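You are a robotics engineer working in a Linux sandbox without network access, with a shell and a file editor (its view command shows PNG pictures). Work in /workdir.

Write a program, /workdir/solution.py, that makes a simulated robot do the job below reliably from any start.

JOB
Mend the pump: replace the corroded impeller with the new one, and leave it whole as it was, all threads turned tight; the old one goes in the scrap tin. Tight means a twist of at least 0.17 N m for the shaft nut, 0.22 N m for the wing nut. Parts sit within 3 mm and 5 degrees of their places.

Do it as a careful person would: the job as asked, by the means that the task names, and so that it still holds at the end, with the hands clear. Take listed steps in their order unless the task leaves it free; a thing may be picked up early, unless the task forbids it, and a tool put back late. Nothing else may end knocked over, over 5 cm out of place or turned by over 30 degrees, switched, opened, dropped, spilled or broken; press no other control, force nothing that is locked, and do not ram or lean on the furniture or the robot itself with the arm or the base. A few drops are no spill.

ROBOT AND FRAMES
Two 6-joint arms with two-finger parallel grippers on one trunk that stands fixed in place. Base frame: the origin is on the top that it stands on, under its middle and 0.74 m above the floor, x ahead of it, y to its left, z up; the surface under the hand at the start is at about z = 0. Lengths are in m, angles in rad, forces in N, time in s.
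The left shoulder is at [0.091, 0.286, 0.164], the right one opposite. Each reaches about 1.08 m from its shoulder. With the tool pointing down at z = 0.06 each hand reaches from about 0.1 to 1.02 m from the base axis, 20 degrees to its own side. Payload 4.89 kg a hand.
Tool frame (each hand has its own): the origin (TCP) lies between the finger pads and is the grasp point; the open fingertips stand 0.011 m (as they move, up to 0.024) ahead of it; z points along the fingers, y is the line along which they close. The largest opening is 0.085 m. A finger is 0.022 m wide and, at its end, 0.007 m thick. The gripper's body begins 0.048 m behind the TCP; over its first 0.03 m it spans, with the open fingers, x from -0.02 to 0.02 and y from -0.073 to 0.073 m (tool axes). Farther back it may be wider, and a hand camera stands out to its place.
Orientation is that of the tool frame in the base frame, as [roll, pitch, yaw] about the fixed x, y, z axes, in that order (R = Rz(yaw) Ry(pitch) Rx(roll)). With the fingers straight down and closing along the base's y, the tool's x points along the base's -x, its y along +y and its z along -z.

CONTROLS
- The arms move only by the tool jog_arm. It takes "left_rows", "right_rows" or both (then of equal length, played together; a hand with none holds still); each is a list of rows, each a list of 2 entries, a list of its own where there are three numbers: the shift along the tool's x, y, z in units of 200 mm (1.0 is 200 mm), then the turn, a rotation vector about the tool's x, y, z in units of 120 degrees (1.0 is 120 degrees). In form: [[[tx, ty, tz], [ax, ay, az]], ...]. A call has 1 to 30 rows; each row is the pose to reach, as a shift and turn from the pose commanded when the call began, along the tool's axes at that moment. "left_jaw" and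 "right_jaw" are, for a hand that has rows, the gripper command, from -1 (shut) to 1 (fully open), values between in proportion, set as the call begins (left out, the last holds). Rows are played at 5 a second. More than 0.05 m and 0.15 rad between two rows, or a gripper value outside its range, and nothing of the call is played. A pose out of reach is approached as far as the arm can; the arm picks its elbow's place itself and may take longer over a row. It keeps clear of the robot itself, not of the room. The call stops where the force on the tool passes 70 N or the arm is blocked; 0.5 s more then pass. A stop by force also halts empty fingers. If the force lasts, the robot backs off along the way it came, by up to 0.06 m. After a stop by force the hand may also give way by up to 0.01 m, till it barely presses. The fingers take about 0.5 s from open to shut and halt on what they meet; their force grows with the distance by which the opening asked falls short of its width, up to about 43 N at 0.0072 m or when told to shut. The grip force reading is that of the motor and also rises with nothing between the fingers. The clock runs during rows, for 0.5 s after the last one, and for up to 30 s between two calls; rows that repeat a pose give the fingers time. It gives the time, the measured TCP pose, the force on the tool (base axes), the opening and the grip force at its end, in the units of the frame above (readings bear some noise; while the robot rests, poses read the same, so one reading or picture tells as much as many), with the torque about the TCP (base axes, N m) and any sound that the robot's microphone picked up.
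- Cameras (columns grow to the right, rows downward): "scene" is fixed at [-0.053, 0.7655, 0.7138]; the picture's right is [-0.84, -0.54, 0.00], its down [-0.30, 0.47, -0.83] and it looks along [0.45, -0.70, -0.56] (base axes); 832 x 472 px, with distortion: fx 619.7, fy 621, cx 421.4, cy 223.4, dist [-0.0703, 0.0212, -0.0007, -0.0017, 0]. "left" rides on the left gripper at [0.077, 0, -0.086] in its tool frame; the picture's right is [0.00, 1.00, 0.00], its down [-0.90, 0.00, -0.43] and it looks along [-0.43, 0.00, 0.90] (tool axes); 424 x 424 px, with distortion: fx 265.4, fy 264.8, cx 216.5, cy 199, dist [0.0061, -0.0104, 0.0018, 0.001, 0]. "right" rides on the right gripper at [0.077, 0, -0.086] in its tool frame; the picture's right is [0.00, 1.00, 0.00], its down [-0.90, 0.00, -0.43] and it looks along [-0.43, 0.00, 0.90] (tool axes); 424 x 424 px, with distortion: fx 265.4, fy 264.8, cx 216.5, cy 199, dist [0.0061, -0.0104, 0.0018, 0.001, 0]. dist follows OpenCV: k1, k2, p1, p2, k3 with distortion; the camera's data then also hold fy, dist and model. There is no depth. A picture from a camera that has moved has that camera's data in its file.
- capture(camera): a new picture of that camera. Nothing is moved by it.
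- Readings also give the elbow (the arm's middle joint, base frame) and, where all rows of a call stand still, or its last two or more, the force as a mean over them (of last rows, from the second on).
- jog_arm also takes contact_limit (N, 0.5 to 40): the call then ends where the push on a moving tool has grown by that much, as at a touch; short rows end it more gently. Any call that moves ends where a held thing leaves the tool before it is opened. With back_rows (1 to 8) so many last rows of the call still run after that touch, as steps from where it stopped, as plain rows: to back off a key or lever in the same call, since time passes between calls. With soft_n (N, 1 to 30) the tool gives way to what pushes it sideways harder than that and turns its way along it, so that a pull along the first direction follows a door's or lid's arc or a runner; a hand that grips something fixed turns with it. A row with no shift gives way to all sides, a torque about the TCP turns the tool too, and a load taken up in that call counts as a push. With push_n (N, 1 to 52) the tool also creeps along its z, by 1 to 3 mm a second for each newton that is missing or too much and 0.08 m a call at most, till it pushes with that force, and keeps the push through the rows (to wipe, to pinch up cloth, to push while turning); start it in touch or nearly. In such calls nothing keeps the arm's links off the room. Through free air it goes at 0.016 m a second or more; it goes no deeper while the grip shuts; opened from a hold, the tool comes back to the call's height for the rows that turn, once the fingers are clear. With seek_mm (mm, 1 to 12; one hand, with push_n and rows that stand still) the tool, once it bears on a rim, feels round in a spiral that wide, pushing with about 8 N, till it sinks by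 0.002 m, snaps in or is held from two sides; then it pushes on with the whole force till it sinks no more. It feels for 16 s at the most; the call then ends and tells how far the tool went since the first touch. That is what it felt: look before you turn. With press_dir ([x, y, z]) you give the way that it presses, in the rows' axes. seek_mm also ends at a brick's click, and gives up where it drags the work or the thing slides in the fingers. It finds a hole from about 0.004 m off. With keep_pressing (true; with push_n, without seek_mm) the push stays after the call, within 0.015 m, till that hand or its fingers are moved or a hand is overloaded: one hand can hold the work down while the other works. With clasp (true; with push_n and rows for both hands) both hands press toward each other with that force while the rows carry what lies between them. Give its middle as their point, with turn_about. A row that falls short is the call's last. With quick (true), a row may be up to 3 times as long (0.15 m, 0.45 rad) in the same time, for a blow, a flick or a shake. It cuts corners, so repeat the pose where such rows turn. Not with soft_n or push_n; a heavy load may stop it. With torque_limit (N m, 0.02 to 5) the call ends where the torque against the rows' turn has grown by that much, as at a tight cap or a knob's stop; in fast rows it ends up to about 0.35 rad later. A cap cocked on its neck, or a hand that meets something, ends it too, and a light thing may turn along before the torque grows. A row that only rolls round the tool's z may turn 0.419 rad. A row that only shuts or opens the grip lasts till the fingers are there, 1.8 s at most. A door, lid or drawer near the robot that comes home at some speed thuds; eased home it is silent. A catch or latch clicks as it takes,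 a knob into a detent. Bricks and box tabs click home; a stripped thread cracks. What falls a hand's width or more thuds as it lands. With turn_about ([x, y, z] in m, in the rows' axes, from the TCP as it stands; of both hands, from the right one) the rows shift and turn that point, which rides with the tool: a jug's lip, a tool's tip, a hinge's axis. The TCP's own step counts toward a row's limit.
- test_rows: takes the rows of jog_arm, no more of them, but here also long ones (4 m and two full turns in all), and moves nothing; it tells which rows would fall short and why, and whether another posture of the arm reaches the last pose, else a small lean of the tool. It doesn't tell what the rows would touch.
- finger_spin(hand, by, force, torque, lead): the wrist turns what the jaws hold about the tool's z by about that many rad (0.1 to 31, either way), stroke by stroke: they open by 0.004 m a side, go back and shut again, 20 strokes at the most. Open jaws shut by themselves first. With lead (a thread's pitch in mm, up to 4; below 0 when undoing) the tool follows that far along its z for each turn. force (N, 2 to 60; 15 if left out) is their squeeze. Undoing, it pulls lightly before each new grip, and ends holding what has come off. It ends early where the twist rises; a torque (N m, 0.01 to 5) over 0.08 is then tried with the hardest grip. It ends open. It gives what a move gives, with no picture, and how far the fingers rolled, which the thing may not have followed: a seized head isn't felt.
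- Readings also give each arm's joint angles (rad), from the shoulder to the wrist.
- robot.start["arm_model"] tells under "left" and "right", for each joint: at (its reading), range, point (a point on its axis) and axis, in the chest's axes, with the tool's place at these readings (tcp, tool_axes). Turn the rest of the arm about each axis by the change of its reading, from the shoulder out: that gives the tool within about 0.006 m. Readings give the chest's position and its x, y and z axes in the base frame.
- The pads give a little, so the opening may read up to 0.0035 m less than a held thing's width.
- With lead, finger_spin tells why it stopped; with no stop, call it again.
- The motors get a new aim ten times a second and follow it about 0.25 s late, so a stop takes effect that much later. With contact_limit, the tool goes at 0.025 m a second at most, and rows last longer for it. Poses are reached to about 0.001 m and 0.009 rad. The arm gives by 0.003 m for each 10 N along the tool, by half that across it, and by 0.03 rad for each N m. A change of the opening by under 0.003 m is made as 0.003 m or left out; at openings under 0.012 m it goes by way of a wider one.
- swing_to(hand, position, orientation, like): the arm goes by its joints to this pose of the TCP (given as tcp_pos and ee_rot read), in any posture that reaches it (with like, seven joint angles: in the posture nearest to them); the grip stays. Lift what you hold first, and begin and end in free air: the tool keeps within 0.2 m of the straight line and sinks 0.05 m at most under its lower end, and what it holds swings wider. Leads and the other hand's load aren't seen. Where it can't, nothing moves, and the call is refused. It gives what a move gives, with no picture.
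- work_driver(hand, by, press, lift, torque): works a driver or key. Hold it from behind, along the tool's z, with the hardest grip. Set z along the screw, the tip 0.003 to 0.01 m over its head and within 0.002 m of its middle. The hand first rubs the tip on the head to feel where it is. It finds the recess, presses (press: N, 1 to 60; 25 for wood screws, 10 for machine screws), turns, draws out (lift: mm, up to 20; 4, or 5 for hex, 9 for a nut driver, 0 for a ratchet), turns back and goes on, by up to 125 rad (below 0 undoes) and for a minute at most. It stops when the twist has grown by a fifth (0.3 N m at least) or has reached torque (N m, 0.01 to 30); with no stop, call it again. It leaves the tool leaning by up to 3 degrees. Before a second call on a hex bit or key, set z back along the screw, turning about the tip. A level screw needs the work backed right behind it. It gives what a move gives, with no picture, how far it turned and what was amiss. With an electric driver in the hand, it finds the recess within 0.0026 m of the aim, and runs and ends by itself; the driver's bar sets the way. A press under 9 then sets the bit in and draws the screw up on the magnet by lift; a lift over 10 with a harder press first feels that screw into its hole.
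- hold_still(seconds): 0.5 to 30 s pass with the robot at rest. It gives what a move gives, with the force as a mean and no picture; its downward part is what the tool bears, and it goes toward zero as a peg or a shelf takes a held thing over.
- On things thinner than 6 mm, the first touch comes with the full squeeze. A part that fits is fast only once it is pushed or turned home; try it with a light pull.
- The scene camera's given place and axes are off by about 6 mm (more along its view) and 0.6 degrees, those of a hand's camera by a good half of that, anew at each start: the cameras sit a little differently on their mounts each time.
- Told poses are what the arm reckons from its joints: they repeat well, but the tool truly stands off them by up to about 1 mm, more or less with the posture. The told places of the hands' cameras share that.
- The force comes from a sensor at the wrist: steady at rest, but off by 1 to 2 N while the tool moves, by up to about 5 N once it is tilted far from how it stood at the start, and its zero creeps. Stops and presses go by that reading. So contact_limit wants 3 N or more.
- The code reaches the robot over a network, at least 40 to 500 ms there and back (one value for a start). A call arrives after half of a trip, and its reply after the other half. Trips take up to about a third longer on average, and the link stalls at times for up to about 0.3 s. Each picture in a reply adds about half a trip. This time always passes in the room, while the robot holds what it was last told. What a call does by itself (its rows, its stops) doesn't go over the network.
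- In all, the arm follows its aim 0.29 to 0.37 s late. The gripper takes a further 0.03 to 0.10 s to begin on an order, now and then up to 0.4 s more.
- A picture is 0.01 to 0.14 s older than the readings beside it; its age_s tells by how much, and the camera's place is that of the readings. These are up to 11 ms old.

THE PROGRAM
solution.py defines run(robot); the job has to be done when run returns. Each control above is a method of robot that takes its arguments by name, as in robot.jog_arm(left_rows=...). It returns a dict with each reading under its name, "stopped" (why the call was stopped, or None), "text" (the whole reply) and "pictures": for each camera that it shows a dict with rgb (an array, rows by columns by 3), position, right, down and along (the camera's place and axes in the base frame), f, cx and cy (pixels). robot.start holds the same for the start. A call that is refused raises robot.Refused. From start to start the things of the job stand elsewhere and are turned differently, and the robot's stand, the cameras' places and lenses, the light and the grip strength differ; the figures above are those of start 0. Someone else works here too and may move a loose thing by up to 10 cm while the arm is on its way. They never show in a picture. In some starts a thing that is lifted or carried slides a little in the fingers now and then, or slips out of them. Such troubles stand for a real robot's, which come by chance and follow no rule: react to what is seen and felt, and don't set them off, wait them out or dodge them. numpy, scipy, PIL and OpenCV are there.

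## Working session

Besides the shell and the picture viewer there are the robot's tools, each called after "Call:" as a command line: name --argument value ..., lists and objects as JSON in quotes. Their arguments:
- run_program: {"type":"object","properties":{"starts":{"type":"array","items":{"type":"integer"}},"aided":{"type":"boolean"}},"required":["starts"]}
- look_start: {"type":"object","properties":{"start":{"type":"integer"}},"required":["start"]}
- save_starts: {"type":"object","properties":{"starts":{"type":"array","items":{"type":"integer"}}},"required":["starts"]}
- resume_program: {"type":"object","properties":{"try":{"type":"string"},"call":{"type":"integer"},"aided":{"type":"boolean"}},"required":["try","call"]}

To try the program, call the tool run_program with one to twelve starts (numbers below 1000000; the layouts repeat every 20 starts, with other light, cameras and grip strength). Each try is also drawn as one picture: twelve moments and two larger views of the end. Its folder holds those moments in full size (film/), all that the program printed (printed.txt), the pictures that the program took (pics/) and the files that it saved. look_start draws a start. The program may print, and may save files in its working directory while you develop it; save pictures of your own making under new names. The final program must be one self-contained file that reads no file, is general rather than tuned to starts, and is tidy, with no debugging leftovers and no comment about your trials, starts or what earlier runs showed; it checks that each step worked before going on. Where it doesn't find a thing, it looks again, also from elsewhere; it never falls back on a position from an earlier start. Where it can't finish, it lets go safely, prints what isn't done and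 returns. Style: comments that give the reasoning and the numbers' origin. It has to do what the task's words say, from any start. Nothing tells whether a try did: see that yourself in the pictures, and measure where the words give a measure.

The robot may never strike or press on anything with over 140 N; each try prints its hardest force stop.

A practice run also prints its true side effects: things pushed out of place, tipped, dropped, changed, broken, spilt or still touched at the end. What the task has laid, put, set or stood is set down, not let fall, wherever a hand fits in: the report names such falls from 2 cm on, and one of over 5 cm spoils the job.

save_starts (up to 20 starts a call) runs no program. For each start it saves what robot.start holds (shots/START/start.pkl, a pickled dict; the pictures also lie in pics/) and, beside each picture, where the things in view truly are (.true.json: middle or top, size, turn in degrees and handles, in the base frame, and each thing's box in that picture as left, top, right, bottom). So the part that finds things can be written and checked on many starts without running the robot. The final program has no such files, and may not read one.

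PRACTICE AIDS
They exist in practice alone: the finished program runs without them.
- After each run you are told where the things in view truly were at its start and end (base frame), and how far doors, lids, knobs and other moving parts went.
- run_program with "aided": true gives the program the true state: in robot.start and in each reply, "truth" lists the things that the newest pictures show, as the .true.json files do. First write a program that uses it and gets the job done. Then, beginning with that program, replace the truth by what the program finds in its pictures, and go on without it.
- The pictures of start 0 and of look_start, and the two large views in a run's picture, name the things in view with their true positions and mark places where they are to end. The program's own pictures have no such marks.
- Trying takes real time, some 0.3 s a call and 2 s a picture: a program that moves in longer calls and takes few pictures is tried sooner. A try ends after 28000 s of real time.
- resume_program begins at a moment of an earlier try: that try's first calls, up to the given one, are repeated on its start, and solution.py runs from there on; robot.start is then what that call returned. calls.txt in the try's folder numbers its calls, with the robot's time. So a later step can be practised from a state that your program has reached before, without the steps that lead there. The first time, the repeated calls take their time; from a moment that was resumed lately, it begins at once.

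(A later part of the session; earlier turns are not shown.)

```bash
cd /workdir && ls && wc -l src/*.py && cat src/a_head.py src/c_parts.py
```

```text
__pycache__
build.sh
dev
pics
runs
shots
solution.py
src
start0
tmp
   73 src/a_head.py
  154 src/b_vision.py
  141 src/c_parts.py
   58 src/d_bench.py
   93 src/e_arm.py
  521 src/f_job.py
   97 src/z_debug.py
 1137 total
"""Mends the pump with the left arm: wing nuts, cover, diffuser plate and shaft nut come off,
the corroded impeller goes in the scrap tin, the new one goes in, and all is put back tight.

Things are found by matching their edges in the hand camera's pictures; every seat, thread
and twist is checked by feel. Lengths are in m, angles in rad, forces in N.
"""
from dataclasses import dataclass

import cv2
import numpy as np
from scipy.ndimage import distance_transform_edt, map_coordinates
from scipy.spatial.transform import Rotation

PI = np.pi
UP = np.array([0.0, 0.0, 1.0])
FULLY_OPEN = 0.085


class GiveUp(Exception):
    """The job cannot be carried on."""


class Setback(Exception):
    """A step went wrong, and is worth another go."""


# ---------------------------------------------------------------------------------- geometry

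def rot(vector):
    return Rotation.from_rotvec(vector).as_matrix()


def rot_z(angle):
    return rot(angle * UP)


def hand_axes(yaw, lean=0.0):
    """The tool's axes with the fingers down. The camera is on the side opposite heading(yaw);
    a lean swings the fingertips towards that heading."""
    return rot_z(yaw) @ rot([0.0, -lean, 0.0]) @ np.diag([-1.0, 1.0, -1.0])


def heading(angle):
    return np.array([np.cos(angle), np.sin(angle), 0.0])


def yaw_of(axes):
    return np.arctan2(-axes[0, 1], axes[1, 1])


def wrap(angle, period=2 * PI):
    return (angle + period / 2) % period - period / 2


def at_height(point, z):
    return np.array([point[0], point[1], z])


def apart(a, b):
    """Level distance."""
    return np.linalg.norm(np.asarray(a)[..., :2] - np.asarray(b)[..., :2], axis=-1)


def unit(vectors):
    return vectors / np.linalg.norm(vectors, axis=-1, keepdims=True)


def fingertip(opening):
    """How far the fingertips stand ahead of the TCP: they swing on links of 57.5 mm,
    from 11 mm when open to 24 mm when shut."""
    return np.sqrt(0.0575 ** 2 - (opening / 2 - 0.0055) ** 2) - 0.033


GRAIN = 3.0  # grey levels a pixel: smaller colour steps are noise or the bench's mottle


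def ring(radius, z, count, faces=(90, 0), outline=False):
    """Samples of a round edge; a row is point, tangent, the normals of the two faces that meet
    there (given as elevations in degrees) and whether it only shows as an outline."""
    out = np.array([heading(a) for a in np.arange(count) * 2 * PI / count])
    normals = [out * np.cos(e) + UP * np.sin(e) for e in np.radians(faces)]
    return np.hstack([out * radius + z * UP, np.cross(UP, out), *normals,
                      np.full((count, 1), outline)])


def line(start, end, count, faces=(UP, UP)):
    """Samples of a straight edge, in rows as those of ring."""
    start, end = np.array(start), np.array(end)
    points = start + (end - start) * (np.arange(count)[:, None] + 0.5) / count
    return np.hstack([points, np.tile([*unit(end - start), *faces[0], *faces[1], 0], (count, 1))])


def shifted(edges, offset):
    return edges + np.r_[offset, np.zeros(10)]


def spun(edges, angles):
    """Copies of the edges, turned about z."""
    return np.vstack([np.hstack([(edges[:, :12].reshape(-1, 3) @ rot_z(a).T).reshape(-1, 12),
                                 edges[:, 12:]]) for a in angles])


def blade(profile, half):
    """The edges of a plate that is 2 * half thick along y and has this (x, z) profile."""
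    edges = []
    for (x0, z0), (x1, z1) in zip(profile, profile[1:]):
        face = unit(np.array([z0 - z1, 0, x1 - x0]))
        count = round(np.hypot(x1 - x0, z1 - z0) / 0.0015)
        edges += [line((x0, y, z0), (x1, y, z1), count, (face, (0, np.sign(y), 0)))
                  for y in (-half, half)]
        edges.append(line((x1, -half / 2, z1), (x1, half / 2, z1), 2, (face, face)))
    return np.vstack(edges)


THIRDS = (0.0, 2 * PI / 3, -2 * PI / 3)
QUARTERS = (0.0, PI / 2, PI, -PI / 2)
STUD_CIRCLE = 0.074
NO_EDGES = np.zeros((0, 13))


@dataclass(eq=False)
class Kind:
    """A kind of thing, as measured in close pictures and by touch; heights are over its foot."""
    name: str
    outline: np.ndarray  # level edges, by which it is searched for
    marks: np.ndarray    # further edges, which tell how it is turned
    period: float        # the turn after which it looks the same; 0 if it is round
    radius: float
    height: float
    grip: float = 0.0    # height of the TCP that holds it
    width: float = 0.0   # what the fingers close on
    opening: float = 0.0  # opening that clears it but not yet its neighbours
    seat: float = 0.0    # height of its foot in the pump
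    entry: float = 0.0   # how far over the seat its foot meets the studs or the shaft

    @property
    def edges(self):
        return np.vstack([self.outline, self.marks])


@dataclass(eq=False)
class Thread:
    """How a nut is run along its thread."""
    pitch: float
    stroke: float  # the turn of one stroke
    grip: float    # height of the TCP that turns it tight
    start: float   # how far over the seat its foot rests before the thread takes
    tight: float   # the twist that the job asks for, N m


WING_NUT = Kind(
    "wing nut",
    np.vstack([ring(0.0088, 0.009, 24), ring(0.0042, 0.009, 14, (90, 180))]),
    spun(blade([(0.0067, 0.010), (0.0108, 0.022), (0.0153, 0.022), (0.018, 0.0183),
                (0.018, 0.0123)], 0.002), (0, PI)),
    period=PI, radius=0.018, height=0.022, grip=0.0255, width=0.018, opening=0.046,
    seat=0.163, entry=0.012)
COVER = Kind(
    "cover",
    np.vstack([ring(0.0118, 0.052, 36, (90, 180)), ring(0.017, 0.052, 30),
               ring(0.056, 0.007, 60, (70, 0), True)]),
    spun(shifted(np.vstack([ring(0.00435, 0.0078, 16, (90, 180)),
                            ring(0.0105, 0.0078, 24)[np.r_[0:7, 18:24]]]),
                 (STUD_CIRCLE, 0, 0)), THIRDS),
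    period=2 * PI / 3, radius=0.085, height=0.052, grip=0.058, width=0.034, opening=0.06,
    seat=0.155, entry=0.020)
DIFFUSER = Kind(
    "diffuser plate",
    np.vstack([ring(0.047, 0.0057, 60, (80, 0), True), ring(0.047, 0.0, 60, (-90, 0), True),
               ring(0.0211, 0.0267, 30), ring(0.01585, 0.0267, 30, (90, 180))]),
    NO_EDGES,
    period=0.0, radius=0.047, height=0.027, grip=0.033, width=0.042, opening=0.062,
    seat=0.1485, entry=0.025)
SHAFT_NUT = Kind(  # its sides mirror the bench; only the dome's shoulder shows
    "shaft nut",
    np.vstack([ring(0.01225, 0.0108, 36, (30, 0)), ring(0.0115, 0.0124, 36, (30, 50), True)]),
    NO_EDGES,
    period=0.0, radius=0.0125, height=0.016, grip=0.0265, width=0.0245, opening=0.038,
    seat=0.157, entry=0.010)
IMPELLER = Kind(
    "impeller",
    np.vstack([ring(0.0379, 0.003, 60, (80, 0)), ring(0.0129, 0.0255, 30)]),
    spun(line((0.0048, -0.0034, 0.0255), (0.0048, 0.0034, 0.0255), 6), QUARTERS),
    period=PI / 2, radius=0.038, height=0.026, grip=0.039, width=0.026, opening=0.042,
    seat=0.131, entry=0.036)
TIN = Kind(
    "scrap tin",
    spun(np.vstack([line((x, -0.05, 0.031), (x, 0.05, 0.031), 12) for x in (0.0615, 0.0653)]),
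         QUARTERS),
    NO_EDGES,
    period=PI / 2, radius=0.087, height=0.031)
TIN_FLOOR = 0.004

# A wing nut is carried by its hub, which keeps it upright, but driven by the faces of its wings.
THREADS = {WING_NUT: Thread(pitch=0.00125, stroke=PI, grip=0.0375, start=0.0078, tight=0.22),
           SHAFT_NUT: Thread(pitch=0.001, stroke=4.5, grip=0.0265, start=0.0064, tight=0.17)}

# The closed pump shows its cover and, round it, the nuts' hubs and the studs' ends.
STUDS = spun(shifted(np.vstack([ring(0.0088, 0.0168, 24), ring(0.00285, 0.0198, 12)]),
                     (STUD_CIRCLE, 0, 0)), THIRDS)


@dataclass(eq=False)
class Thing:
    """One thing of the job: where its foot is now, and where it sits in the pump."""
    name: str
    kind: Kind
    place: np.ndarray
    yaw: float = 0.0
    seat: np.ndarray = None
    seat_yaw: float = 0.0
    strokes: int = 0  # for a nut: how many strokes took it off
```

```bash
cd /workdir && cat src/b_vision.py src/d_bench.py src/e_arm.py
```

```text
# ------------------------------------------------------------------------------------ vision

def edge_field(image):
    """Colour steps as complex numbers: the angle is twice the step's direction and the size
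    nears 1 for any step well above the grain, so that light and exposure do not matter."""
    step = (cv2.Sobel(image, -1, 1, 0) + 1j * cv2.Sobel(image, -1, 0, 1)) / 8
    return (step ** 2).sum(-1) / ((np.abs(step) ** 2).sum(-1) + GRAIN ** 2)


class View:
    """A hand camera's picture, with the tool's pose at that moment."""

    def __init__(self, picture, tcp, axes, opening, mount):
        self.rgb = np.asarray(picture["rgb"])
        self.image = cv2.GaussianBlur(self.rgb.astype(np.float32), (0, 0), 0.7)
        self.field = edge_field(self.image)
        self.told_place = np.array(picture["position"], float)
        self.told_axes = np.array([picture[k] for k in ("right", "down", "along")], float).T
        self.told_focal = np.array([picture["f"], picture["fy"]], float)
        self.middle = np.array([picture["cx"], picture["cy"]], float)
        self.distortion = picture["dist"]
        self.tcp, self.tool, self.opening = tcp, axes, opening
        self.correct(mount)

    def correct(self, mount):
        """Applies the error of the camera's mount: shift (3), turn (3) and zoom."""
        self.place = self.told_place + self.told_axes @ mount[:3]
        self.axes = self.told_axes @ rot(mount[3:6])
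        self.focal = self.told_focal * (1 + mount[6])

    def project(self, points):
        local = (points - self.place) @ self.axes
        flat = np.clip(local[..., :2] / np.maximum(local[..., 2:], 1e-3), -1.5, 1.5)
        x, y = flat[..., 0], flat[..., 1]
        k1, k2, p1, p2, k3 = self.distortion
        r2 = x * x + y * y
        gain = 1 + r2 * (k1 + r2 * (k2 + r2 * k3))
        bent = [x * gain + 2 * p1 * x * y + p2 * (r2 + 2 * x * x),
                y * gain + 2 * p2 * x * y + p1 * (r2 + 2 * y * y)]
        return np.stack(bent, -1) * self.focal + self.middle

    def sees(self, points, pixels):
        """Whether points are in the picture and not behind a finger or the gripper's body."""
        eye = (self.place - self.tcp) @ self.tool
        ray = (points - self.place) @ self.tool
        seen = ((pixels > 4) & (pixels < np.array(self.rgb.shape[1::-1]) - 5)).all(-1)
        for x in (0.0115, 0.0, -0.0115):  # the fingers' near edge, middle and far edge
            share = (x - eye[0]) / np.minimum(ray[..., 0], -1e-6)
            beside = np.abs(eye[1] + share * ray[..., 1]) - self.opening / 2
            behind = fingertip(self.opening) - eye[2] - share * ray[..., 2]
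            finger = (behind > -0.001) & (beside > -0.001) & (beside < 0.009 + behind)
            seen &= ~((share < 1) & (finger | (behind > 0.06)))
        return seen

    def visible(self, edges, axes, place):
        """The samples of a thing's edges that show: their indices, pixels and normals."""
        points = edges[:, :3] @ axes.T + place
        towards = (self.place - points) @ axes
        first, second = ((edges[:, k:k + 3] * towards).sum(1) > 0 for k in (6, 9))
        pixels = self.project(points)
        along = unit(self.project(points + 1e-4 * edges[:, 3:6] @ axes.T) - pixels + 1e-9)
        shows = np.where(edges[:, 12] > 0, first ^ second, first | second)
        shows &= self.sees(points, pixels)
        return np.flatnonzero(shows), pixels[shows], along[shows] @ [[0, 1], [-1, 0]]

    def nearest_steps(self, pixels, normals, reach):
        """Along each normal: the distance to the best colour step in reach, and its size."""
        offsets = np.arange(-reach - 1, reach + 1.01, 0.5)
        along = normals @ [[0, 1], [-1, 0]]
        spots = (pixels[:, None, None] + offsets[:, None, None] * normals[:, None, None]
                 + np.array([-1, 0, 1])[:, None] * along[:, None, None])
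        profile = np.stack([map_coordinates(self.image[..., k], [spots[..., 1], spots[..., 0]],
                                            order=1, mode="nearest").mean(2) for k in range(3)], -1)
        size = np.linalg.norm(profile[:, 2:] - profile[:, :-2], axis=-1)
        left, mid, right, offsets = size[:, :-2], size[:, 1:-1], size[:, 2:], offsets[2:-2]
        peaks = mid * ((mid >= left) & (mid >= right))
        best = np.argmax(np.sqrt(peaks) * np.exp(-0.5 * (offsets / reach) ** 2), 1)
        left, mid, right, peak = (a[np.arange(len(best)), best] for a in (left, mid, right, peaks))
        between = np.clip((left - right) / np.minimum(left - 2 * mid + right, -1e-6), -1, 1)
        return offsets[best] + 0.25 * between, peak


def agreement(views, edges, axes, place):
    """How well the pictures show these edges at this pose: about 0 by chance, 1 at best."""
    votes = []
    for view in views:
        _, pixels, normals = view.visible(edges, axes, place)
        field = map_coordinates(view.field, pixels.T[::-1], order=1)
        votes.extend((field * (normals @ [1, -1j]) ** 2).real)
    return np.sum(votes) / max(len(votes), 0.3 * len(edges))


def search(views, edges, centre, half, yaws=(0.0,), coarse=1.0, taken=()):
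    """The best place and yaw, within half of centre and off the taken (place, radius) spots, of
    an upright thing with these level edges. The pictures are redrawn as seen from above at each
    edge's height."""
    cell = coarse * (views[0].place[2] - centre[2]) / views[0].focal[0]
    span, pad = int(half / cell) + 1, int(apart(edges, (0, 0)).max() / cell) + 2
    steps = np.arange(-span - pad, span + pad + 1) * cell
    grid = centre + np.stack([*np.meshgrid(steps, steps), np.zeros((len(steps),) * 2)], -1)
    fields, heights = {}, edges[:, 2].round(4)
    for z in set(heights):
        total = count = 0
        for view in views:
            pixels = view.project(grid + z * UP)
            seen = view.sees(grid + z * UP, pixels)
            plan = cv2.remap(view.image, pixels.astype(np.float32), None, cv2.INTER_LINEAR)
            total, count = total + seen * edge_field(plan), count + seen
        fields[z] = (total / np.maximum(count, min(len(views), 2))).astype(np.complex64)
    places, size = grid[pad:-pad, pad:-pad], 2 * span + 1
    barred = sum(apart(places, place) < radius for place, radius in taken)
    best = (-np.inf, centre, 0.0)
    for yaw in yaws:
        score = -float(len(edges)) * barred
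        for edge, z in zip(spun(edges, [yaw]), heights):
            col, row = np.round(edge[:2] / cell).astype(int) + pad
            patch = fields[z][row:row + size, col:col + size]
            score = score - (patch * complex(edge[3], -edge[4]) ** 2).real
        row, col = np.unravel_index(score.argmax(), score.shape)
        if score[row, col] > best[0]:
            best = (score[row, col], places[row, col], yaw)
    return best[1], best[2]


def fit(views, edges, pose, guess, spread, reaches=(3, 2, 1.5, 1.5)):
    """Refines the parameters of pose(x, view) -> (axes, place) till the edges lie on colour
    steps. spread is how far each may be from guess; reaches are search widths in pixels."""
    guess, spread = np.array(guess, float), np.array(spread, float)
    x = guess.copy()
    for reach in reaches:
        slopes, gaps, trust = [np.zeros((0, len(x)))], [], []
        for view in views:
            shown, pixels, normals = view.visible(edges, *pose(x, view))
            if len(shown) == 0:
                continue
            gap, size = view.nearest_steps(pixels, normals, reach)
            columns = []
            for nudge in np.diag(0.01 * spread):
                axes, place = pose(x + nudge, view)
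                moved = view.project(edges[shown, :3] @ axes.T + place)
                columns.append(((moved - pixels) * normals).sum(1) / 0.01)
            slopes.append(np.transpose(columns))
            gaps.extend(gap)
            trust.extend(size ** 2 / (size ** 2 + 4 * GRAIN ** 2))
        slopes, gaps, change = np.vstack(slopes), np.array(gaps), np.zeros(len(x))
        for _ in range(6):  # least squares for 0.5 px of noise, strays weighted down
            weight = np.array(trust) / (1 + ((gaps - slopes @ change) / (0.3 * reach)) ** 2) ** 2
            weighted = slopes.T * weight / 0.5 ** 2
            change = np.linalg.solve(weighted @ slopes + np.eye(len(x)),
                                     weighted @ gaps - (x - guess) / spread)
        x = x + change * spread
    return x


# ------------------------------------------------------------------------- room on the bench

def bench_pixels(view):
    """Where a picture shows bare bench: wide, smooth stretches of its brown. The leaflet's paper
    can turn brownish in warm light, but is paler and cut up by print."""
    soft = cv2.GaussianBlur(view.image, (0, 0), 1.0) + 10
    red, green, blue = np.moveaxis(soft, -1, 0)
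    warmth = 1 - blue / red
    brown = (warmth > 0.1) & (red > green) & (green > blue) & (red > 65)
    if brown.any():
        brown &= warmth > 0.6 * np.median(warmth[brown])
    slope = np.hypot(cv2.Sobel(soft, -1, 1, 0), cv2.Sobel(soft, -1, 0, 1)) / (8 * soft)
    plain = (brown & (slope.mean(-1) < 0.035)).astype(np.uint8)
    plain = cv2.morphologyEx(plain, cv2.MORPH_OPEN, np.ones((5, 5), np.uint8))
    _, labels, stats, _ = cv2.connectedComponentsWithStats(plain, connectivity=4)
    return (labels > 0) & (stats[labels, cv2.CC_STAT_AREA] > 3000)


class Bench:
    """How high things stand on the bench. Space through which a picture shows bare bench is
    empty; what is never seen through counts as solid."""

    CELL, LAYER, LAYERS = 0.01, 0.02, 15  # nothing on the bench is taller than these 0.3 m
    CORNER = np.array([-0.2, -0.55, 0.0])

    def __init__(self, views, pump, loose):
        """loose lists things that may be moved, and are therefore left out of the map."""
        cells = np.moveaxis(np.mgrid[:105, :130, :self.LAYERS], 0, -1)
        points = self.CORNER + cells * [self.CELL, self.CELL, self.LAYER]
        empty = np.zeros(cells.shape[:3], bool)
        for view in views:
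            pixels = view.project(points)
            seen = view.sees(points, pixels)
            col, row = np.round(pixels[seen]).astype(int).T
            empty[seen] |= bench_pixels(view)[row, col]
        standing = ~np.maximum.accumulate(empty, -1)
        # Only the pump is seen from enough sides to make out what overhangs, as its spout does.
        overhanging = ~empty & (apart(points, pump) < 0.125) & (points[..., 2] < 0.19)
        solid = np.maximum.accumulate((standing | overhanging)[..., ::-1], -1)[..., ::-1]
        self.spots = points[:, :, 0]
        for thing in loose:
            solid[apart(self.spots, thing.place) < thing.kind.radius + self.CELL] = False
        self.free = np.stack([distance_transform_edt(~solid[..., k]) * self.CELL
                              for k in range(self.LAYERS)], -1) - self.CELL / 2

    def gap(self, columns, posts):
        """The least level distance from upright cylinders (x, y, foot, radius; the last axis but
        one lists those of one body) to the map and to posts (x, y, top, radius)."""
        foot = columns[..., 2] - 0.012  # to pass over a thing, leave a finger's breadth
        layer = np.maximum(foot // self.LAYER, 0)
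        cell = np.moveaxis((columns[..., :2] - self.CORNER[:2]) / self.CELL, -1, 0)
        gap = map_coordinates(self.free, [*cell, layer], order=1, mode="nearest")
        gap[layer >= self.LAYERS] = 1.0
        for post in posts:
            gap = np.where(foot < post[2], np.minimum(gap, apart(columns, post) - post[3]), gap)
        return (gap - columns[..., 3]).min(-1)


# ------------------------------------------------------------------------------------ motion

class Arm:
    """Drives one arm to poses given in the base frame. A pose of the hand is a place, a yaw and
    a lean about the line along which the fingers close."""

    def __init__(self, robot, side):
        self.robot, self.side, self.readings = robot, side, {}
        self.hand = 1 if side == "left" else -1  # the arms are mirror images
        self.base = at_height(robot.start["arm_model"][side]["point"][0], 0.0)
        self.lean = 0.0
        self.read(robot.start)
        self.take_measured_pose()

    def read(self, reply):
        self.readings.update(reply)
        get = lambda name: np.array(self.readings[f"{self.side}_{name}"], float)
        self.tcp, self.force, self.twist = get("tcp_pos"), get("ft_force"), get("wrist_torque")[2]
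        self.axes = Rotation.from_euler("xyz", get("ee_rot")).as_matrix()
        self.opening, self.joints = float(get("gripper_width")), get("joint angles")

    def take_measured_pose(self):
        """Rows count from the commanded pose, which a stop sets to the measured one. The wrist's
        joint tells which full turn the yaw is in."""
        self.aim, self.aim_axes = self.tcp, self.axes
        rough = self.hand * (self.joints[6] - self.joints[0])
        self.yaw = rough + wrap(yaw_of(self.axes) - rough)

    def polar(self, place):
        offset = place - self.base
        return np.arctan2(offset[..., 1], offset[..., 0]), apart(place, self.base)

    def plane(self, place):
        """The direction of the arm with its wrist over this place, which is also the yaw in the
        middle of the wrist's range. The wrist stands 0.133 m beside the plane of the arm."""
        bearing, radius = self.polar(place)
        return bearing + self.hand * np.arcsin(0.133 / np.maximum(radius, 0.134))

    def path(self, place, yaw, lean, step=0.04, turn=0.14):
        """Places, yaws and leans from the commanded pose on, swinging round the arm's base so as
        never to pass close to it."""
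        start = np.array([*self.polar(self.aim), self.aim[2], self.yaw, self.lean])
        change = np.array([*self.polar(place), place[2], yaw, lean]) - start
        length = np.linalg.norm(change[:3] * [start[1] + max(change[1], 0), 1, 1])
        count = int(max(length / step, np.hypot(*change[3:]) / turn)) + 1
        bearing, radius, z, yaws, leans = (start + np.outer(np.arange(count) + 1, change / count)).T
        places = self.base + np.c_[radius * np.cos(bearing), radius * np.sin(bearing), z]
        return list(zip(places, yaws, leans))

    def play(self, poses, opening=None, **options):
        """Goes through the poses, five a second; returns why it stopped short, or None."""
        if opening is not None:
            options[f"{self.side}_jaw"] = 2 * opening / FULLY_OPEN - 1
        for first in range(0, len(poses), 30):
            rows, turn = [], np.zeros(3)
            for place, yaw, lean in poses[first:first + 30]:
                axes = hand_axes(yaw, lean)
                short = Rotation.from_matrix(self.aim_axes.T @ axes).as_rotvec()
                long = short - 2 * PI * unit(short + 1e-12)  # the same turn, past half a circle
                turn = min(short, long, key=lambda vector: np.linalg.norm(vector - turn))
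                shift = (place - self.aim) @ self.aim_axes
                rows.append([(shift / 0.2).tolist(), (turn / np.radians(120)).tolist()])
            reply = self.robot.jog_arm(**{f"{self.side}_rows": rows}, **options)
            self.read(reply)
            if reply["stopped"] or "out of reach" in reply["text"]:
                self.take_measured_pose()
                self.lean = round(np.arcsin(self.axes[:, 2] @ heading(self.yaw)), 1)
                return reply["stopped"] or "out of reach"
            self.aim, self.aim_axes, self.yaw, self.lean = place, axes, yaw, lean
        return None

    def move(self, place=None, yaw=None, lean=None, step=0.04, turn=0.14, wait=0, **options):
        """Moves the hand, after wait rows for the fingers; what is left out stays as it is.
        Returns whether a contact or torque limit ended the move."""
        now = (self.aim, self.yaw, self.lean)
        goal = [old if new is None else new for old, new in zip(now, (place, yaw, lean))]
        poses = self.path(*goal, step, turn)
        stop = self.play([now] * wait + poses + poses[-1:], **options)
        if stop and "asked" not in stop:
            raise Setback(stop)
        return bool(stop)

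    def rise(self, height, **options):
        return self.move(self.aim + height * UP, **options)

    def grip(self, opening):
        self.move(wait=1, opening=opening)

    def stroke(self, place, yaw, opening, **options):
        """Sets the fingers, then rolls the hand as fast as the wrist may."""
        return self.move(place, yaw, turn=0.43, wait=2, opening=opening, quick=True, **options)
```

```bash
cd /workdir && cat src/f_job.py
```

```text
# --------------------------------------------------------------------------------------- job

# Camera stations (x, y, yaw) that show the bench in reach from several sides, high over it all.
SURVEY = [(0.38, 0.12, 0.0), (0.38, 0.12, PI / 2), (0.36, -0.2, PI / 2), (0.36, -0.2, 0.0),
          (0.38, 0.0, -PI / 2), (0.36, -0.15, -PI), (0.22, 0.08, -PI), (0.22, 0.08, -PI / 2),
          (0.22, 0.08, PI / 2)]
SURVEY_HEIGHT = 0.46
SURVEY_MIDDLE, SURVEY_HALF = np.array([0.3, 0.1, 0.0]), 0.5

# The hand as upright cylinders (x, y, z of the foot in the tool frame, radius): linkage, knuckles,
# body and camera.
HAND = [(0, 0.04, -0.02, 0.022), (0, -0.04, -0.02, 0.022), (0, 0.05, -0.048, 0.025),
        (0, -0.05, -0.048, 0.025), (0, 0, -0.048, 0.042), (0.077, 0, -0.06, 0.035)]
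WRIST = 0.242     # from the TCP back to the wrist's middle
ROLL = 2.95       # the wrist rolls 3.05 either way
NEAREST = 0.26    # with the wrist nearer its base, the arm can't fold down to the bench
HOVER = 0.05      # over the grip: the part shows between the fingers, which clear all parts
SEEN = 0.35       # the agreement from which a thing counts as seen

# Tries to get a part over its studs or shaft, which leave it about 1 mm of play:
# (mm along the tool's x, mm along its y, turns in units of the part's own play).
NUDGES = [(0, 0, 0), (0.9, 0, 0), (-0.9, 0, 0), (0, 0.8, 0), (0, -0.8, 0), (0, 0, 1), (0, 0, -1),
          (1.2, 1.0, 0), (-1.2, -1.0, 0), (1.2, -1.0, 0), (-1.2, 1.0, 0), (2, 0, 0), (-2, 0, 0)]


class Job:
    def __init__(self, robot):
        self.robot, self.arm = robot, Arm(robot, "left")
        self.mount = np.zeros(7)
        self.pump = self.bench = None
        self.loose = []  # the things that lie on the bench
        self.held = self.hold = None  # the thing in the fingers, and its pose in the tool frame

    # ---- looking

    def look(self):
        reply = self.robot.capture(camera="left")
        self.arm.read(reply)
        return View(reply["pictures"]["left"], self.arm.tcp, self.arm.axes, self.arm.opening,
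                    self.mount)

    def look_from(self, place, yaw):
        self.arm.move(place, yaw, 0.0, step=0.07, turn=0.3, quick=True, opening=FULLY_OPEN)
        return self.look()

    def survey(self):
        self.arm.move(at_height(self.arm.aim, SURVEY_HEIGHT))
        return [self.look_from(np.array([x, y, SURVEY_HEIGHT]), yaw) for x, y, yaw in SURVEY]

    def measure_pump(self, survey):
        """Finds the pump, and learns from it how the camera sits on the hand: an error of the
        mount shifts the pump to opposite sides in pictures from opposite yaws."""
        rough, _ = search(survey, COVER.outline, SURVEY_MIDDLE + COVER.seat * UP, SURVEY_HALF,
                          coarse=2.5)
        self.arm.move(at_height(rough, SURVEY_HEIGHT), step=0.07, quick=True)
        close = [self.look_from(at_height(rough, 0.25), self.arm.plane(rough) + turn)
                 for turn in (2.35, 0.8, -0.8, -2.35)]
        apparent = [search([view], COVER.outline, rough, 0.02)[0][:2] for view in close]
        system = np.vstack([np.c_[np.eye(2), -view.tool[:2, :2]] for view in close])
        start = np.linalg.lstsq(system, np.concatenate(apparent), rcond=None)[0]
        shift = close[0].told_axes.T @ close[0].tool[:, :2] @ start[2:]

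        def pose(x, view):
            view.correct(x[3:])
            return rot_z(x[2]), at_height(x, COVER.seat)

        views = survey + close
        spread = [0.002, 0.002, 0.05] + [0.003] * 3 + [0.006] * 3 + [0.004]
        x = fit(views, COVER.outline, pose, [*start[:2], 0, *shift, 0, 0, 0, 0], spread,
                (5, 4, 3, 2))
        for view in views:
            pose(x, view)
        x[2] = max(np.arange(-PI / 3, PI / 3, 0.015),
                   key=lambda yaw: agreement(close, STUDS, rot_z(yaw), at_height(x, COVER.seat)))
        edges = np.vstack([COVER.outline, STUDS])
        x = fit(views, edges, pose, x, spread)
        for view in views:
            axes, place = pose(x, view)
        if agreement(close, edges, axes, place) < SEEN:
            raise Setback("the pump is not where it seemed to be")
        self.pump, self.pump_yaw, self.mount = at_height(place, 0.0), x[2], x[3:]
        self.studs = [self.pump + STUD_CIRCLE * heading(x[2] + third) for third in THIRDS]
        return views

    def see(self, thing, views, half=0.012):
        """Looks for the thing, upright, within half of where it was, and notes where it is."""
        kind, z = thing.kind, thing.place[2]
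        taken = [(other.place, other.kind.radius) for other in self.loose if other is not thing]
        taken = taken + [(self.pump, 0.07)] if half > 0.05 else ()
        yaws = np.arange(0, kind.period, 0.06) if kind is TIN else (thing.yaw,)
        place, yaw = search(views, kind.outline, thing.place, half, yaws, taken=taken)
        pose = lambda x, _: (rot_z(x[2]), at_height(x, z))
        x = fit(views, kind.outline, pose, [*place[:2], yaw], [0.002, 0.002, 0.03], (3, 2))
        if len(kind.marks):
            x[2] = max(thing.yaw + np.arange(-0.5, 0.5, 0.02) * kind.period,
                       key=lambda turn: agreement(views, kind.marks, rot_z(turn), at_height(x, z)))
        x = fit(views, kind.edges, pose, x, [0.002, 0.002, 0.05], (2, 1.5, 1.5))
        if agreement(views, kind.edges, *pose(x, None)) < SEEN:
            return False
        thing.place, thing.yaw = at_height(x, z), x[2] if kind.period else thing.yaw
        return True

    def find(self, thing):
        """Looks for a thing that is not where it was: round that place, then all over."""
        thing.place = at_height(thing.place, 0.0)
        over, plane = at_height(thing.place, 0.3), self.arm.plane(thing.place)
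        views = []
        for turn in (0.0, 1.6, -1.6):
            self.travel(over, plane + turn)
            views.append(self.look())
            if self.see(thing, views, 0.16):
                return
        thing.place = SURVEY_MIDDLE
        if not self.see(thing, self.survey(), SURVEY_HALF):
            raise GiveUp(f"the {thing.name} is nowhere to be seen")

    def check_hold(self):
        """Measures how the thing sits in the fingers."""
        view, (axes, place) = self.look(), self.hold
        edges = self.held.kind.edges
        pose = lambda x, _: (view.tool @ rot(x[3:]) @ axes, view.tcp + view.tool @ (place + x[:3]))
        x = fit([view], edges, pose, np.zeros(6), [0.001, 0.0005, 0.0002, 0.002, 0.002, 0.03],
                (5, 3, 2, 1.5, 1.5))
        self.hold = rot(x[3:]) @ axes, place + x[:3]
        return agreement([view], edges, *pose(x, None)) > SEEN

    # ---- keeping clear

    def posts(self, spare=None):
        """The pump and the loose things, as (x, y, top, radius)."""
        posts = [(*self.pump[:2], 0.207, 0.03), (*self.pump[:2], 0.175, 0.062)]
        posts += [(*stud[:2], 0.186, 0.018) for stud in self.studs]
        return posts + [(*thing.place[:2], thing.kind.height, thing.kind.radius)
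                        for thing in self.loose if thing is not spare]

    def room(self, poses, opening, spare=None):
        """The gap round the hand, its load and the wrist at each of the poses."""
        shape = HAND + [(0, side * (opening / 2 + 0.004), fingertip(opening), 0.012)
                        for side in (1, -1)]
        if self.held:
            shape.append((*self.hold[1], self.held.kind.radius))
        shape, bodies = np.array(shape), []
        for place, yaw, lean in poses:
            axes = hand_axes(yaw, lean)
            wrist = place - WRIST * axes[:, 2]
            # The wrist's other joints lie 0.1 m back along the arm and 0.13 m to its left.
            joints = np.array([[0, 0, -0.06], [-0.1, 0, -0.06], [-0.1, 0.13, -0.06]])
            joints = wrist + joints @ rot_z(self.arm.plane(wrist)).T
            bodies.append(np.r_[np.c_[place + shape[:, :3] @ axes.T, shape[:, 3]],
                                np.c_[joints, [0.05, 0.055, 0.06]]])
        return self.bench.gap(np.array(bodies), self.posts(spare))

    def travel(self, place, yaw, lean=0.0, opening=None):
        """Up, across at the lowest height that has room all the way, and down."""
        arm = self.arm
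        across = arm.path(place, yaw, lean, step=0.015)
        z = max(arm.aim[2], place[2])
        while z < 0.39 and self.room([(at_height(spot, z), *turn) for spot, *turn in across],
                                     max(opening or 0, arm.opening)).min() < 0.01:
            z += 0.02
        pace = {} if self.held else {"turn": 0.3, "quick": True}
        if z > arm.aim[2] + 0.001:
            arm.move(at_height(arm.aim, z))
        arm.move(at_height(place, z), yaw, lean, opening=opening, **pace)
        if z > place[2] + 0.001:
            arm.move(place)

    def roomiest(self, poses, opening, spare=None):
        """Of the poses in reach, the one with the most room; where there is plenty, the one that
        leans and turns least. Returns the pose and its room."""
        arm, reachable = self.arm, []
        for place, yaw, lean in poses:
            wrist = place - WRIST * hand_axes(yaw, lean)[:, 2]
            if apart(wrist, arm.base) > NEAREST and abs(yaw - arm.plane(wrist)) < ROLL:
                reachable.append((place, yaw, lean))
        if not reachable:
            return None, -np.inf
        room = self.room(reachable, opening, spare)
        _, yaws, leans = zip(*reachable)
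        score = np.minimum(room, 0.04) - 0.15 * np.abs(leans) - 0.002 * np.abs(yaws - arm.yaw)
        return reachable[score.argmax()], room[score.argmax()]

    def poses_to_hold(self, place):
        """The hand's poses, yaw by yaw, that put the held thing's foot at this place."""
        lean = self.arm.lean
        return [(place - hand_axes(yaw, lean) @ self.hold[1], yaw, lean)
                for yaw in self.arm.yaw + np.arange(-24, 25) * PI / 12]

    def free_spot(self):
        """A pose that sets the held thing down on bare bench, near the pump but with room round
        it, where the upright hand can take it again and the shoulder stays off the pump."""
        arm, spots = self.arm, self.bench.spots[::2, ::2].reshape(-1, 3)
        reach, plane = apart(spots, arm.base), arm.plane(spots)
        foot = np.c_[spots, np.full(len(spots), self.held.kind.radius)]
        gap = self.bench.gap(foot[:, None], self.posts())
        # The shoulder's end is a cap of 0.065 m radius, 0.15 m to the right of the arm's plane.
        cap = arm.base + 0.15 * np.c_[np.sin(plane), -np.cos(plane), 0 * plane]
        usable = ((reach > NEAREST + 0.03) & (reach < 0.7) & (plane < 0.3) & (gap > 0.02)
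                  & (apart(cap, self.pump) > 0.065 + 0.092 + 0.015))
        cost = apart(spots, self.pump) - 3 * np.minimum(gap, 0.055)
        for spot in spots[usable][np.argsort(cost[usable])]:
            pose, room = self.roomiest(self.poses_to_hold(spot), self.held.kind.opening)
            if room > 0.025:
                return pose
        raise GiveUp(f"there is no room for the {self.held.name}")

    # ---- taking and leaving

    @staticmethod
    def grip_place(thing, yaw, lean):
        """Where the TCP grips a thing. A leaning finger's corner dips, and so is kept higher."""
        tip = fingertip(thing.kind.width)
        return (thing.place + (thing.kind.grip - tip + 0.011 * abs(lean)) * UP
                - tip * hand_axes(yaw, lean)[:, 2])

    def grasp(self, thing, yaw, lean=0.0):
        """From over the thing, feels its way down and shuts the fingers on it."""
        arm, place = self.arm, self.grip_place(thing, yaw, lean)
        arm.move(at_height(place, arm.aim[2]), yaw, lean)
        if arm.move(place, step=0.005, contact_limit=6):
            raise Setback(f"the fingers met something on the way to the {thing.name}")
        arm.grip(0.0)
        if abs(arm.opening - thing.kind.width) > 0.004:
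            raise Setback(f"the fingers did not close on the {thing.name}")

    def note_hold(self, thing):
        """The fingers centre what they hold along the line on which they close."""
        arm = self.arm
        if thing in self.loose:
            self.loose.remove(thing)
        self.held = thing
        self.hold = arm.axes.T @ rot_z(thing.yaw), (thing.place - arm.tcp) @ arm.axes * [1, 0, 1]

    def let_go(self):
        """Opens, rises, and notes where the thing was left."""
        arm, thing = self.arm, self.held
        thing.place = arm.tcp + arm.axes @ self.hold[1]
        thing.yaw = yaw_of(arm.axes @ self.hold[0])
        arm.grip(thing.kind.opening)
        self.held = None
        arm.rise(HOVER, step=0.015)

    def pick_up(self, thing):
        """Takes a thing from the bench. It is looked at last from just over it, since it may have
        been moved while the hand was on its way."""
        arm, kind = self.arm, thing.kind
        for _ in range(5):
            step = PI if kind is WING_NUT else PI / 12
            poses = [(self.grip_place(thing, yaw, lean), yaw, lean)
                     for yaw in thing.yaw + step * np.arange(-3 * PI // step, 3 * PI // step)
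                     for lean in (0.0, 0.3, -0.3, 0.6, -0.6)]
            pose, _ = self.roomiest(poses, kind.opening, thing)
            if pose is None:
                raise GiveUp(f"the {thing.name} is out of reach")
            place, yaw, lean = pose
            self.travel(place + HOVER * UP, yaw, lean, kind.opening)
            was, was_yaw, view = thing.place, thing.yaw, self.look()
            if not self.see(thing, [view]):
                self.find(thing)
            elif apart(was, thing.place) < 0.006 and abs(thing.yaw - was_yaw) < 0.3:
                self.grasp(thing, yaw + thing.yaw - was_yaw, lean)
                self.note_hold(thing)
                arm.rise(HOVER, step=0.015)
                return
        raise Setback(f"the {thing.name} does not stay in its place")

    def lower(self, place, yaw):
        """Lowers the held thing till it rests, slowly for the last 8 mm."""
        arm = self.arm
        if not arm.move(place + 0.008 * UP, yaw, step=0.005, contact_limit=4):
            arm.move(place - 0.008 * UP, yaw, step=0.0015, contact_limit=3)
        if abs(arm.tcp[2] - place[2]) > 0.006:
            raise Setback(f"the {self.held.name} found no level place to rest")

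    def lay_down(self):
        thing = self.held
        place, yaw, lean = self.free_spot()
        self.travel(place + HOVER * UP, yaw, lean)
        self.lower(place, yaw)
        self.let_go()
        thing.place[2] = 0.0
        self.loose.append(thing)
        if not self.see(thing, [self.look()]):
            self.find(thing)

    def scrap(self, tin):
        """Sets the held impeller down in the middle of the tin."""
        thing = self.held
        for _ in range(5):
            pose, _ = self.roomiest(self.poses_to_hold(tin.place + TIN_FLOOR * UP),
                                    thing.kind.opening, tin)
            if pose is None:
                raise GiveUp("the scrap tin is out of reach")
            place, yaw, lean = pose
            self.travel(place + 2 * HOVER * UP, yaw, lean)
            was = tin.place
            if not self.see(tin, [self.look()], 0.13):
                self.find(tin)
            elif apart(was, tin.place) < 0.01:
                place = place + tin.place - was
                self.arm.move(place + HOVER * UP)
                self.lower(place, yaw)
                self.let_go()
                thing.place[2] = TIN_FLOOR
                if not self.see(thing, [self.look()]) or apart(thing.place, tin.place) > 0.025:
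                    raise Setback("the corroded impeller does not lie in the tin")
                return
        raise Setback("the scrap tin does not stay in its place")

    # ---- at the pump

    def hover_at_pump(self, thing, yaw):
        self.travel(self.grip_place(thing, yaw, 0.0) + HOVER * UP, yaw, opening=thing.kind.opening)
        return self.see(thing, [self.look()], 0.005)

    def stroke_ends(self, nut):
        """The yaws between which a nut is turned; below them 1.3 rad are left for tightening."""
        low = self.arm.plane(nut.seat) - ROLL + 1.3
        return low, low + THREADS[nut.kind].stroke

    def comes_free(self, height):
        """Pulls gently on the held nut: its thread, if it is still on it, stops the hand."""
        return not self.arm.rise(height, step=0.001, contact_limit=4)

    def unscrew(self, nut):
        """Turns a nut off its thread, and ends holding it clear of it."""
        arm, kind, thread = self.arm, nut.kind, THREADS[nut.kind]
        low, high = self.stroke_ends(nut)
        if not self.hover_at_pump(nut, low):
            raise Setback(f"the {nut.name} is not to be seen on the pump")
        nut.seat = nut.place if kind is WING_NUT else nut.seat
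        nut.place, yaw = nut.seat, low + (nut.yaw - low) % PI if kind.period else low
        self.grasp(nut, yaw)
        for nut.strokes in range(1, 30):
            lead = thread.pitch * (high - yaw) / (2 * PI)
            nut.place, nut.yaw = nut.place + lead * UP, high
            unloaded = arm.force[2] if nut.strokes > 1 else 0.0
            place = self.grip_place(nut, high, 0.0)
            arm.stroke(place + 0.0015 * UP, high, 0.0)  # 1.5 mm too high, to feel the thread hold
            if nut.place[2] - kind.seat > thread.start / 2 and arm.force[2] > unloaded - 2:
                self.note_hold(nut)
                self.hold = self.hold[0], np.array([0.0, 0.0, kind.grip])
                if self.comes_free(0.005):
                    arm.rise(HOVER - 0.012, step=0.01)
                    return
                self.held = None
            yaw = low
            arm.stroke(place, low, kind.opening)
        raise Setback(f"the {nut.name} does not come off")

    def lift_out(self, thing):
        """Lifts a loose part straight out of the pump."""
        arm, yaw = self.arm, self.arm.plane(thing.seat)
        if not self.hover_at_pump(thing, yaw):
            raise Setback(f"the {thing.name} is not to be seen in the pump")
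        if thing.kind is IMPELLER:
            thing.seat_yaw = thing.yaw
        self.grasp(thing, yaw)
        self.note_hold(thing)
        if arm.rise(thing.kind.entry + 0.008, step=0.004, contact_limit=15):
            raise Setback(f"the {thing.name} does not come out")

    def insert(self, thing, rest, yaw=None):
        """Lowers the held part over its studs or shaft till its foot is rest over the seat. Unless
        a yaw is given, it goes in turned as it was."""
        arm, kind = self.arm, thing.kind
        plane, play = arm.plane(thing.seat), min(0.06, 0.0006 / kind.radius * 4 if kind is IMPELLER else 0.008)

        def pose(nudge):
            hand_yaw = yaw
            if yaw is None:
                turned = thing.seat_yaw - yaw_of(hand_axes(0.0) @ self.hold[0])
                hand_yaw = plane + wrap(turned - plane, PI / 2 if kind is IMPELLER else 2 * PI)
                if abs(hand_yaw - plane) > ROLL:
                    hand_yaw -= np.sign(hand_yaw - plane) * (kind.period or 0.3)
            hand_yaw += nudge[2] * play
            offset = np.array([nudge[0], nudge[1], 0]) / 1000 - self.hold[1]
            return thing.seat + hand_axes(hand_yaw) @ offset, hand_yaw

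        place, hand_yaw = pose(NUDGES[0])
        self.travel(place + (kind.entry + 0.025) * UP, hand_yaw)
        if not self.check_hold():
            raise Setback(f"the {thing.name} has slid in the fingers")
        for nudge in NUDGES:
            if nudge[2] and yaw is not None:
                continue
            place, hand_yaw = pose(nudge)
            arm.move(place + (kind.entry + 0.004) * UP, hand_yaw, step=0.01)
            arm.move(place + (rest - 0.005) * UP, step=0.0015, contact_limit=4)
            if arm.tcp[2] < place[2] + rest + 0.002:
                return
            arm.move(at_height(arm.aim, place[2] + kind.entry + 0.004), step=0.005)
        raise Setback(f"the {thing.name} does not go in")

    def screw_on(self, nut):
        """Starts the held nut on its thread, runs it down and tightens it."""
        arm, kind, thread = self.arm, nut.kind, THREADS[nut.kind]
        low, high = self.stroke_ends(nut)
        lead = thread.pitch * thread.stroke / (2 * PI)
        self.insert(nut, thread.start, high)
        rest = arm.tcp
        for _ in range(3):
            arm.move(rest - (lead + 0.0012) * UP, low, turn=0.2, quick=True)  # with a light push
            if not self.comes_free(0.005):
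                break
            arm.move(rest + 0.004 * UP, high, turn=0.3, quick=True)
            arm.move(rest, step=0.002)
        else:
            raise Setback(f"the {nut.name} does not take its thread")
        yaw = low + (yaw_of(hand_axes(0.0) @ self.hold[0]) if kind.period else 0.0)
        self.held, foot = None, thread.start - lead
        for stroke in range(2, nut.strokes + 8):
            place = nut.seat + (max(foot, 0.0) + thread.grip) * UP
            arm.move(wait=1, opening=kind.opening) if stroke == 2 else None
            arm.stroke(place, (low + wrap(yaw - low, PI) if stroke == 2 else arm.yaw) + thread.stroke,
                       kind.opening)
            foot -= lead
            place = nut.seat + (max(foot, 0.0) + thread.grip) * UP
            if stroke < nut.strokes - 1:
                if not arm.stroke(place, low, 0.0, torque_limit=0.25):
                    continue
            if self.tighten(thread, place, low):
                break
        else:
            raise Setback(f"the {nut.name} does not get tight")
        arm.grip(kind.opening)
        arm.move(self.grip_place(Thing("", kind, nut.seat), 0.0, 0.0) + HOVER * UP, step=0.015)

    def tighten(self, thread, place, low):
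        """Turns the gripped nut on to the yaw low, and on from there if it has met its seat.
        Aims at twice the twist asked; on the round shaft nut the pads may slip before that."""
        arm = self.arm
        arm.grip(0.0)
        while True:
            stopped = arm.yaw > low + 0.01 and arm.move(place, low, torque_limit=0.15)
            if not stopped and arm.twist < 0.1:
                return False
            twists = []
            while arm.yaw > low - 1.25 and len(twists) < 18:
                arm.move(yaw=arm.yaw - 0.07, wait=0)
                twists.append(arm.twist)
                lately = np.mean(twists[-2:])
                if lately > 2 * thread.tight and len(twists) > 1:
                    return True
                if len(twists) > 2 and max(twists) < 0.09:
                    break
            if len(twists) > 2 and np.sort(twists)[-3:].mean() > 1.2 * thread.tight:
                return True
            if arm.yaw < low + 0.01:
                return False

    def confirm(self, thing):
        """Checks that a part that was let go sits where it belongs."""
        thing.place = thing.seat
        thing.yaw = self.arm.yaw if thing.kind is WING_NUT else thing.seat_yaw
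        if not self.see(thing, [self.look()], 0.005) or apart(thing.place, thing.seat) > 0.0028:
            raise Setback(f"the {thing.name} does not sit right")

    # ---- the steps

    def take_off(self, thing, tin=None):
        if thing.kind in THREADS:
            self.unscrew(thing)
        else:
            self.lift_out(thing)
        self.check_hold()
        if tin:
            self.scrap(tin)
        else:
            self.lay_down()

    def put_on(self, thing):
        self.pick_up(thing)
        if self.arm.lean:  # taken with a leaning hand: stand it where it can be taken upright
            self.lay_down()
            self.pick_up(thing)
        self.check_hold()
        if thing.kind in THREADS:
            self.screw_on(thing)
        else:
            self.insert(thing, 0.0)
            self.let_go()
        self.confirm(thing)

    def mend(self):
        other = Arm(self.robot, "right")
        other.move(at_height(other.aim, 0.5))
        aside = other.base + 0.42 * heading(-2.18) + 0.5 * UP
        other.move(aside, other.plane(aside), step=0.09, turn=0.3, quick=True)

        views = self.measure_pump(self.survey())
        tin, new = Thing("scrap tin", TIN, SURVEY_MIDDLE), Thing("new impeller", IMPELLER, SURVEY_MIDDLE)
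        for thing in (tin, new):
            if not self.see(thing, views[:len(SURVEY)], SURVEY_HALF):
                raise GiveUp(f"the {thing.name} is nowhere to be seen")
            self.loose.append(thing)
        self.bench = Bench(views, self.pump, self.loose)

        def seated(name, kind, place):
            seat = at_height(place, kind.seat)
            return Thing(name, kind, seat, self.pump_yaw, seat, self.pump_yaw)

        parts = [seated(f"wing nut {k + 1}", WING_NUT, stud) for k, stud in enumerate(self.studs)]
        parts += [seated(kind.name, kind, self.pump) for kind in (COVER, DIFFUSER, SHAFT_NUT)]
        old = seated("corroded impeller", IMPELLER, self.pump)
        for part in parts:
            self.take_off(part)
        self.take_off(old, tin)
        new.seat, new.seat_yaw = old.seat, old.seat_yaw
        for part in [new] + parts[::-1]:
            self.put_on(part)
        self.arm.move(at_height(self.arm.aim, 0.36))


def run(robot):
    job = Job(robot)
    try:
        job.mend()
        print("The pump is mended.")
    except (GiveUp, Setback, robot.Refused) as trouble:
        print("Not done:", trouble)
```

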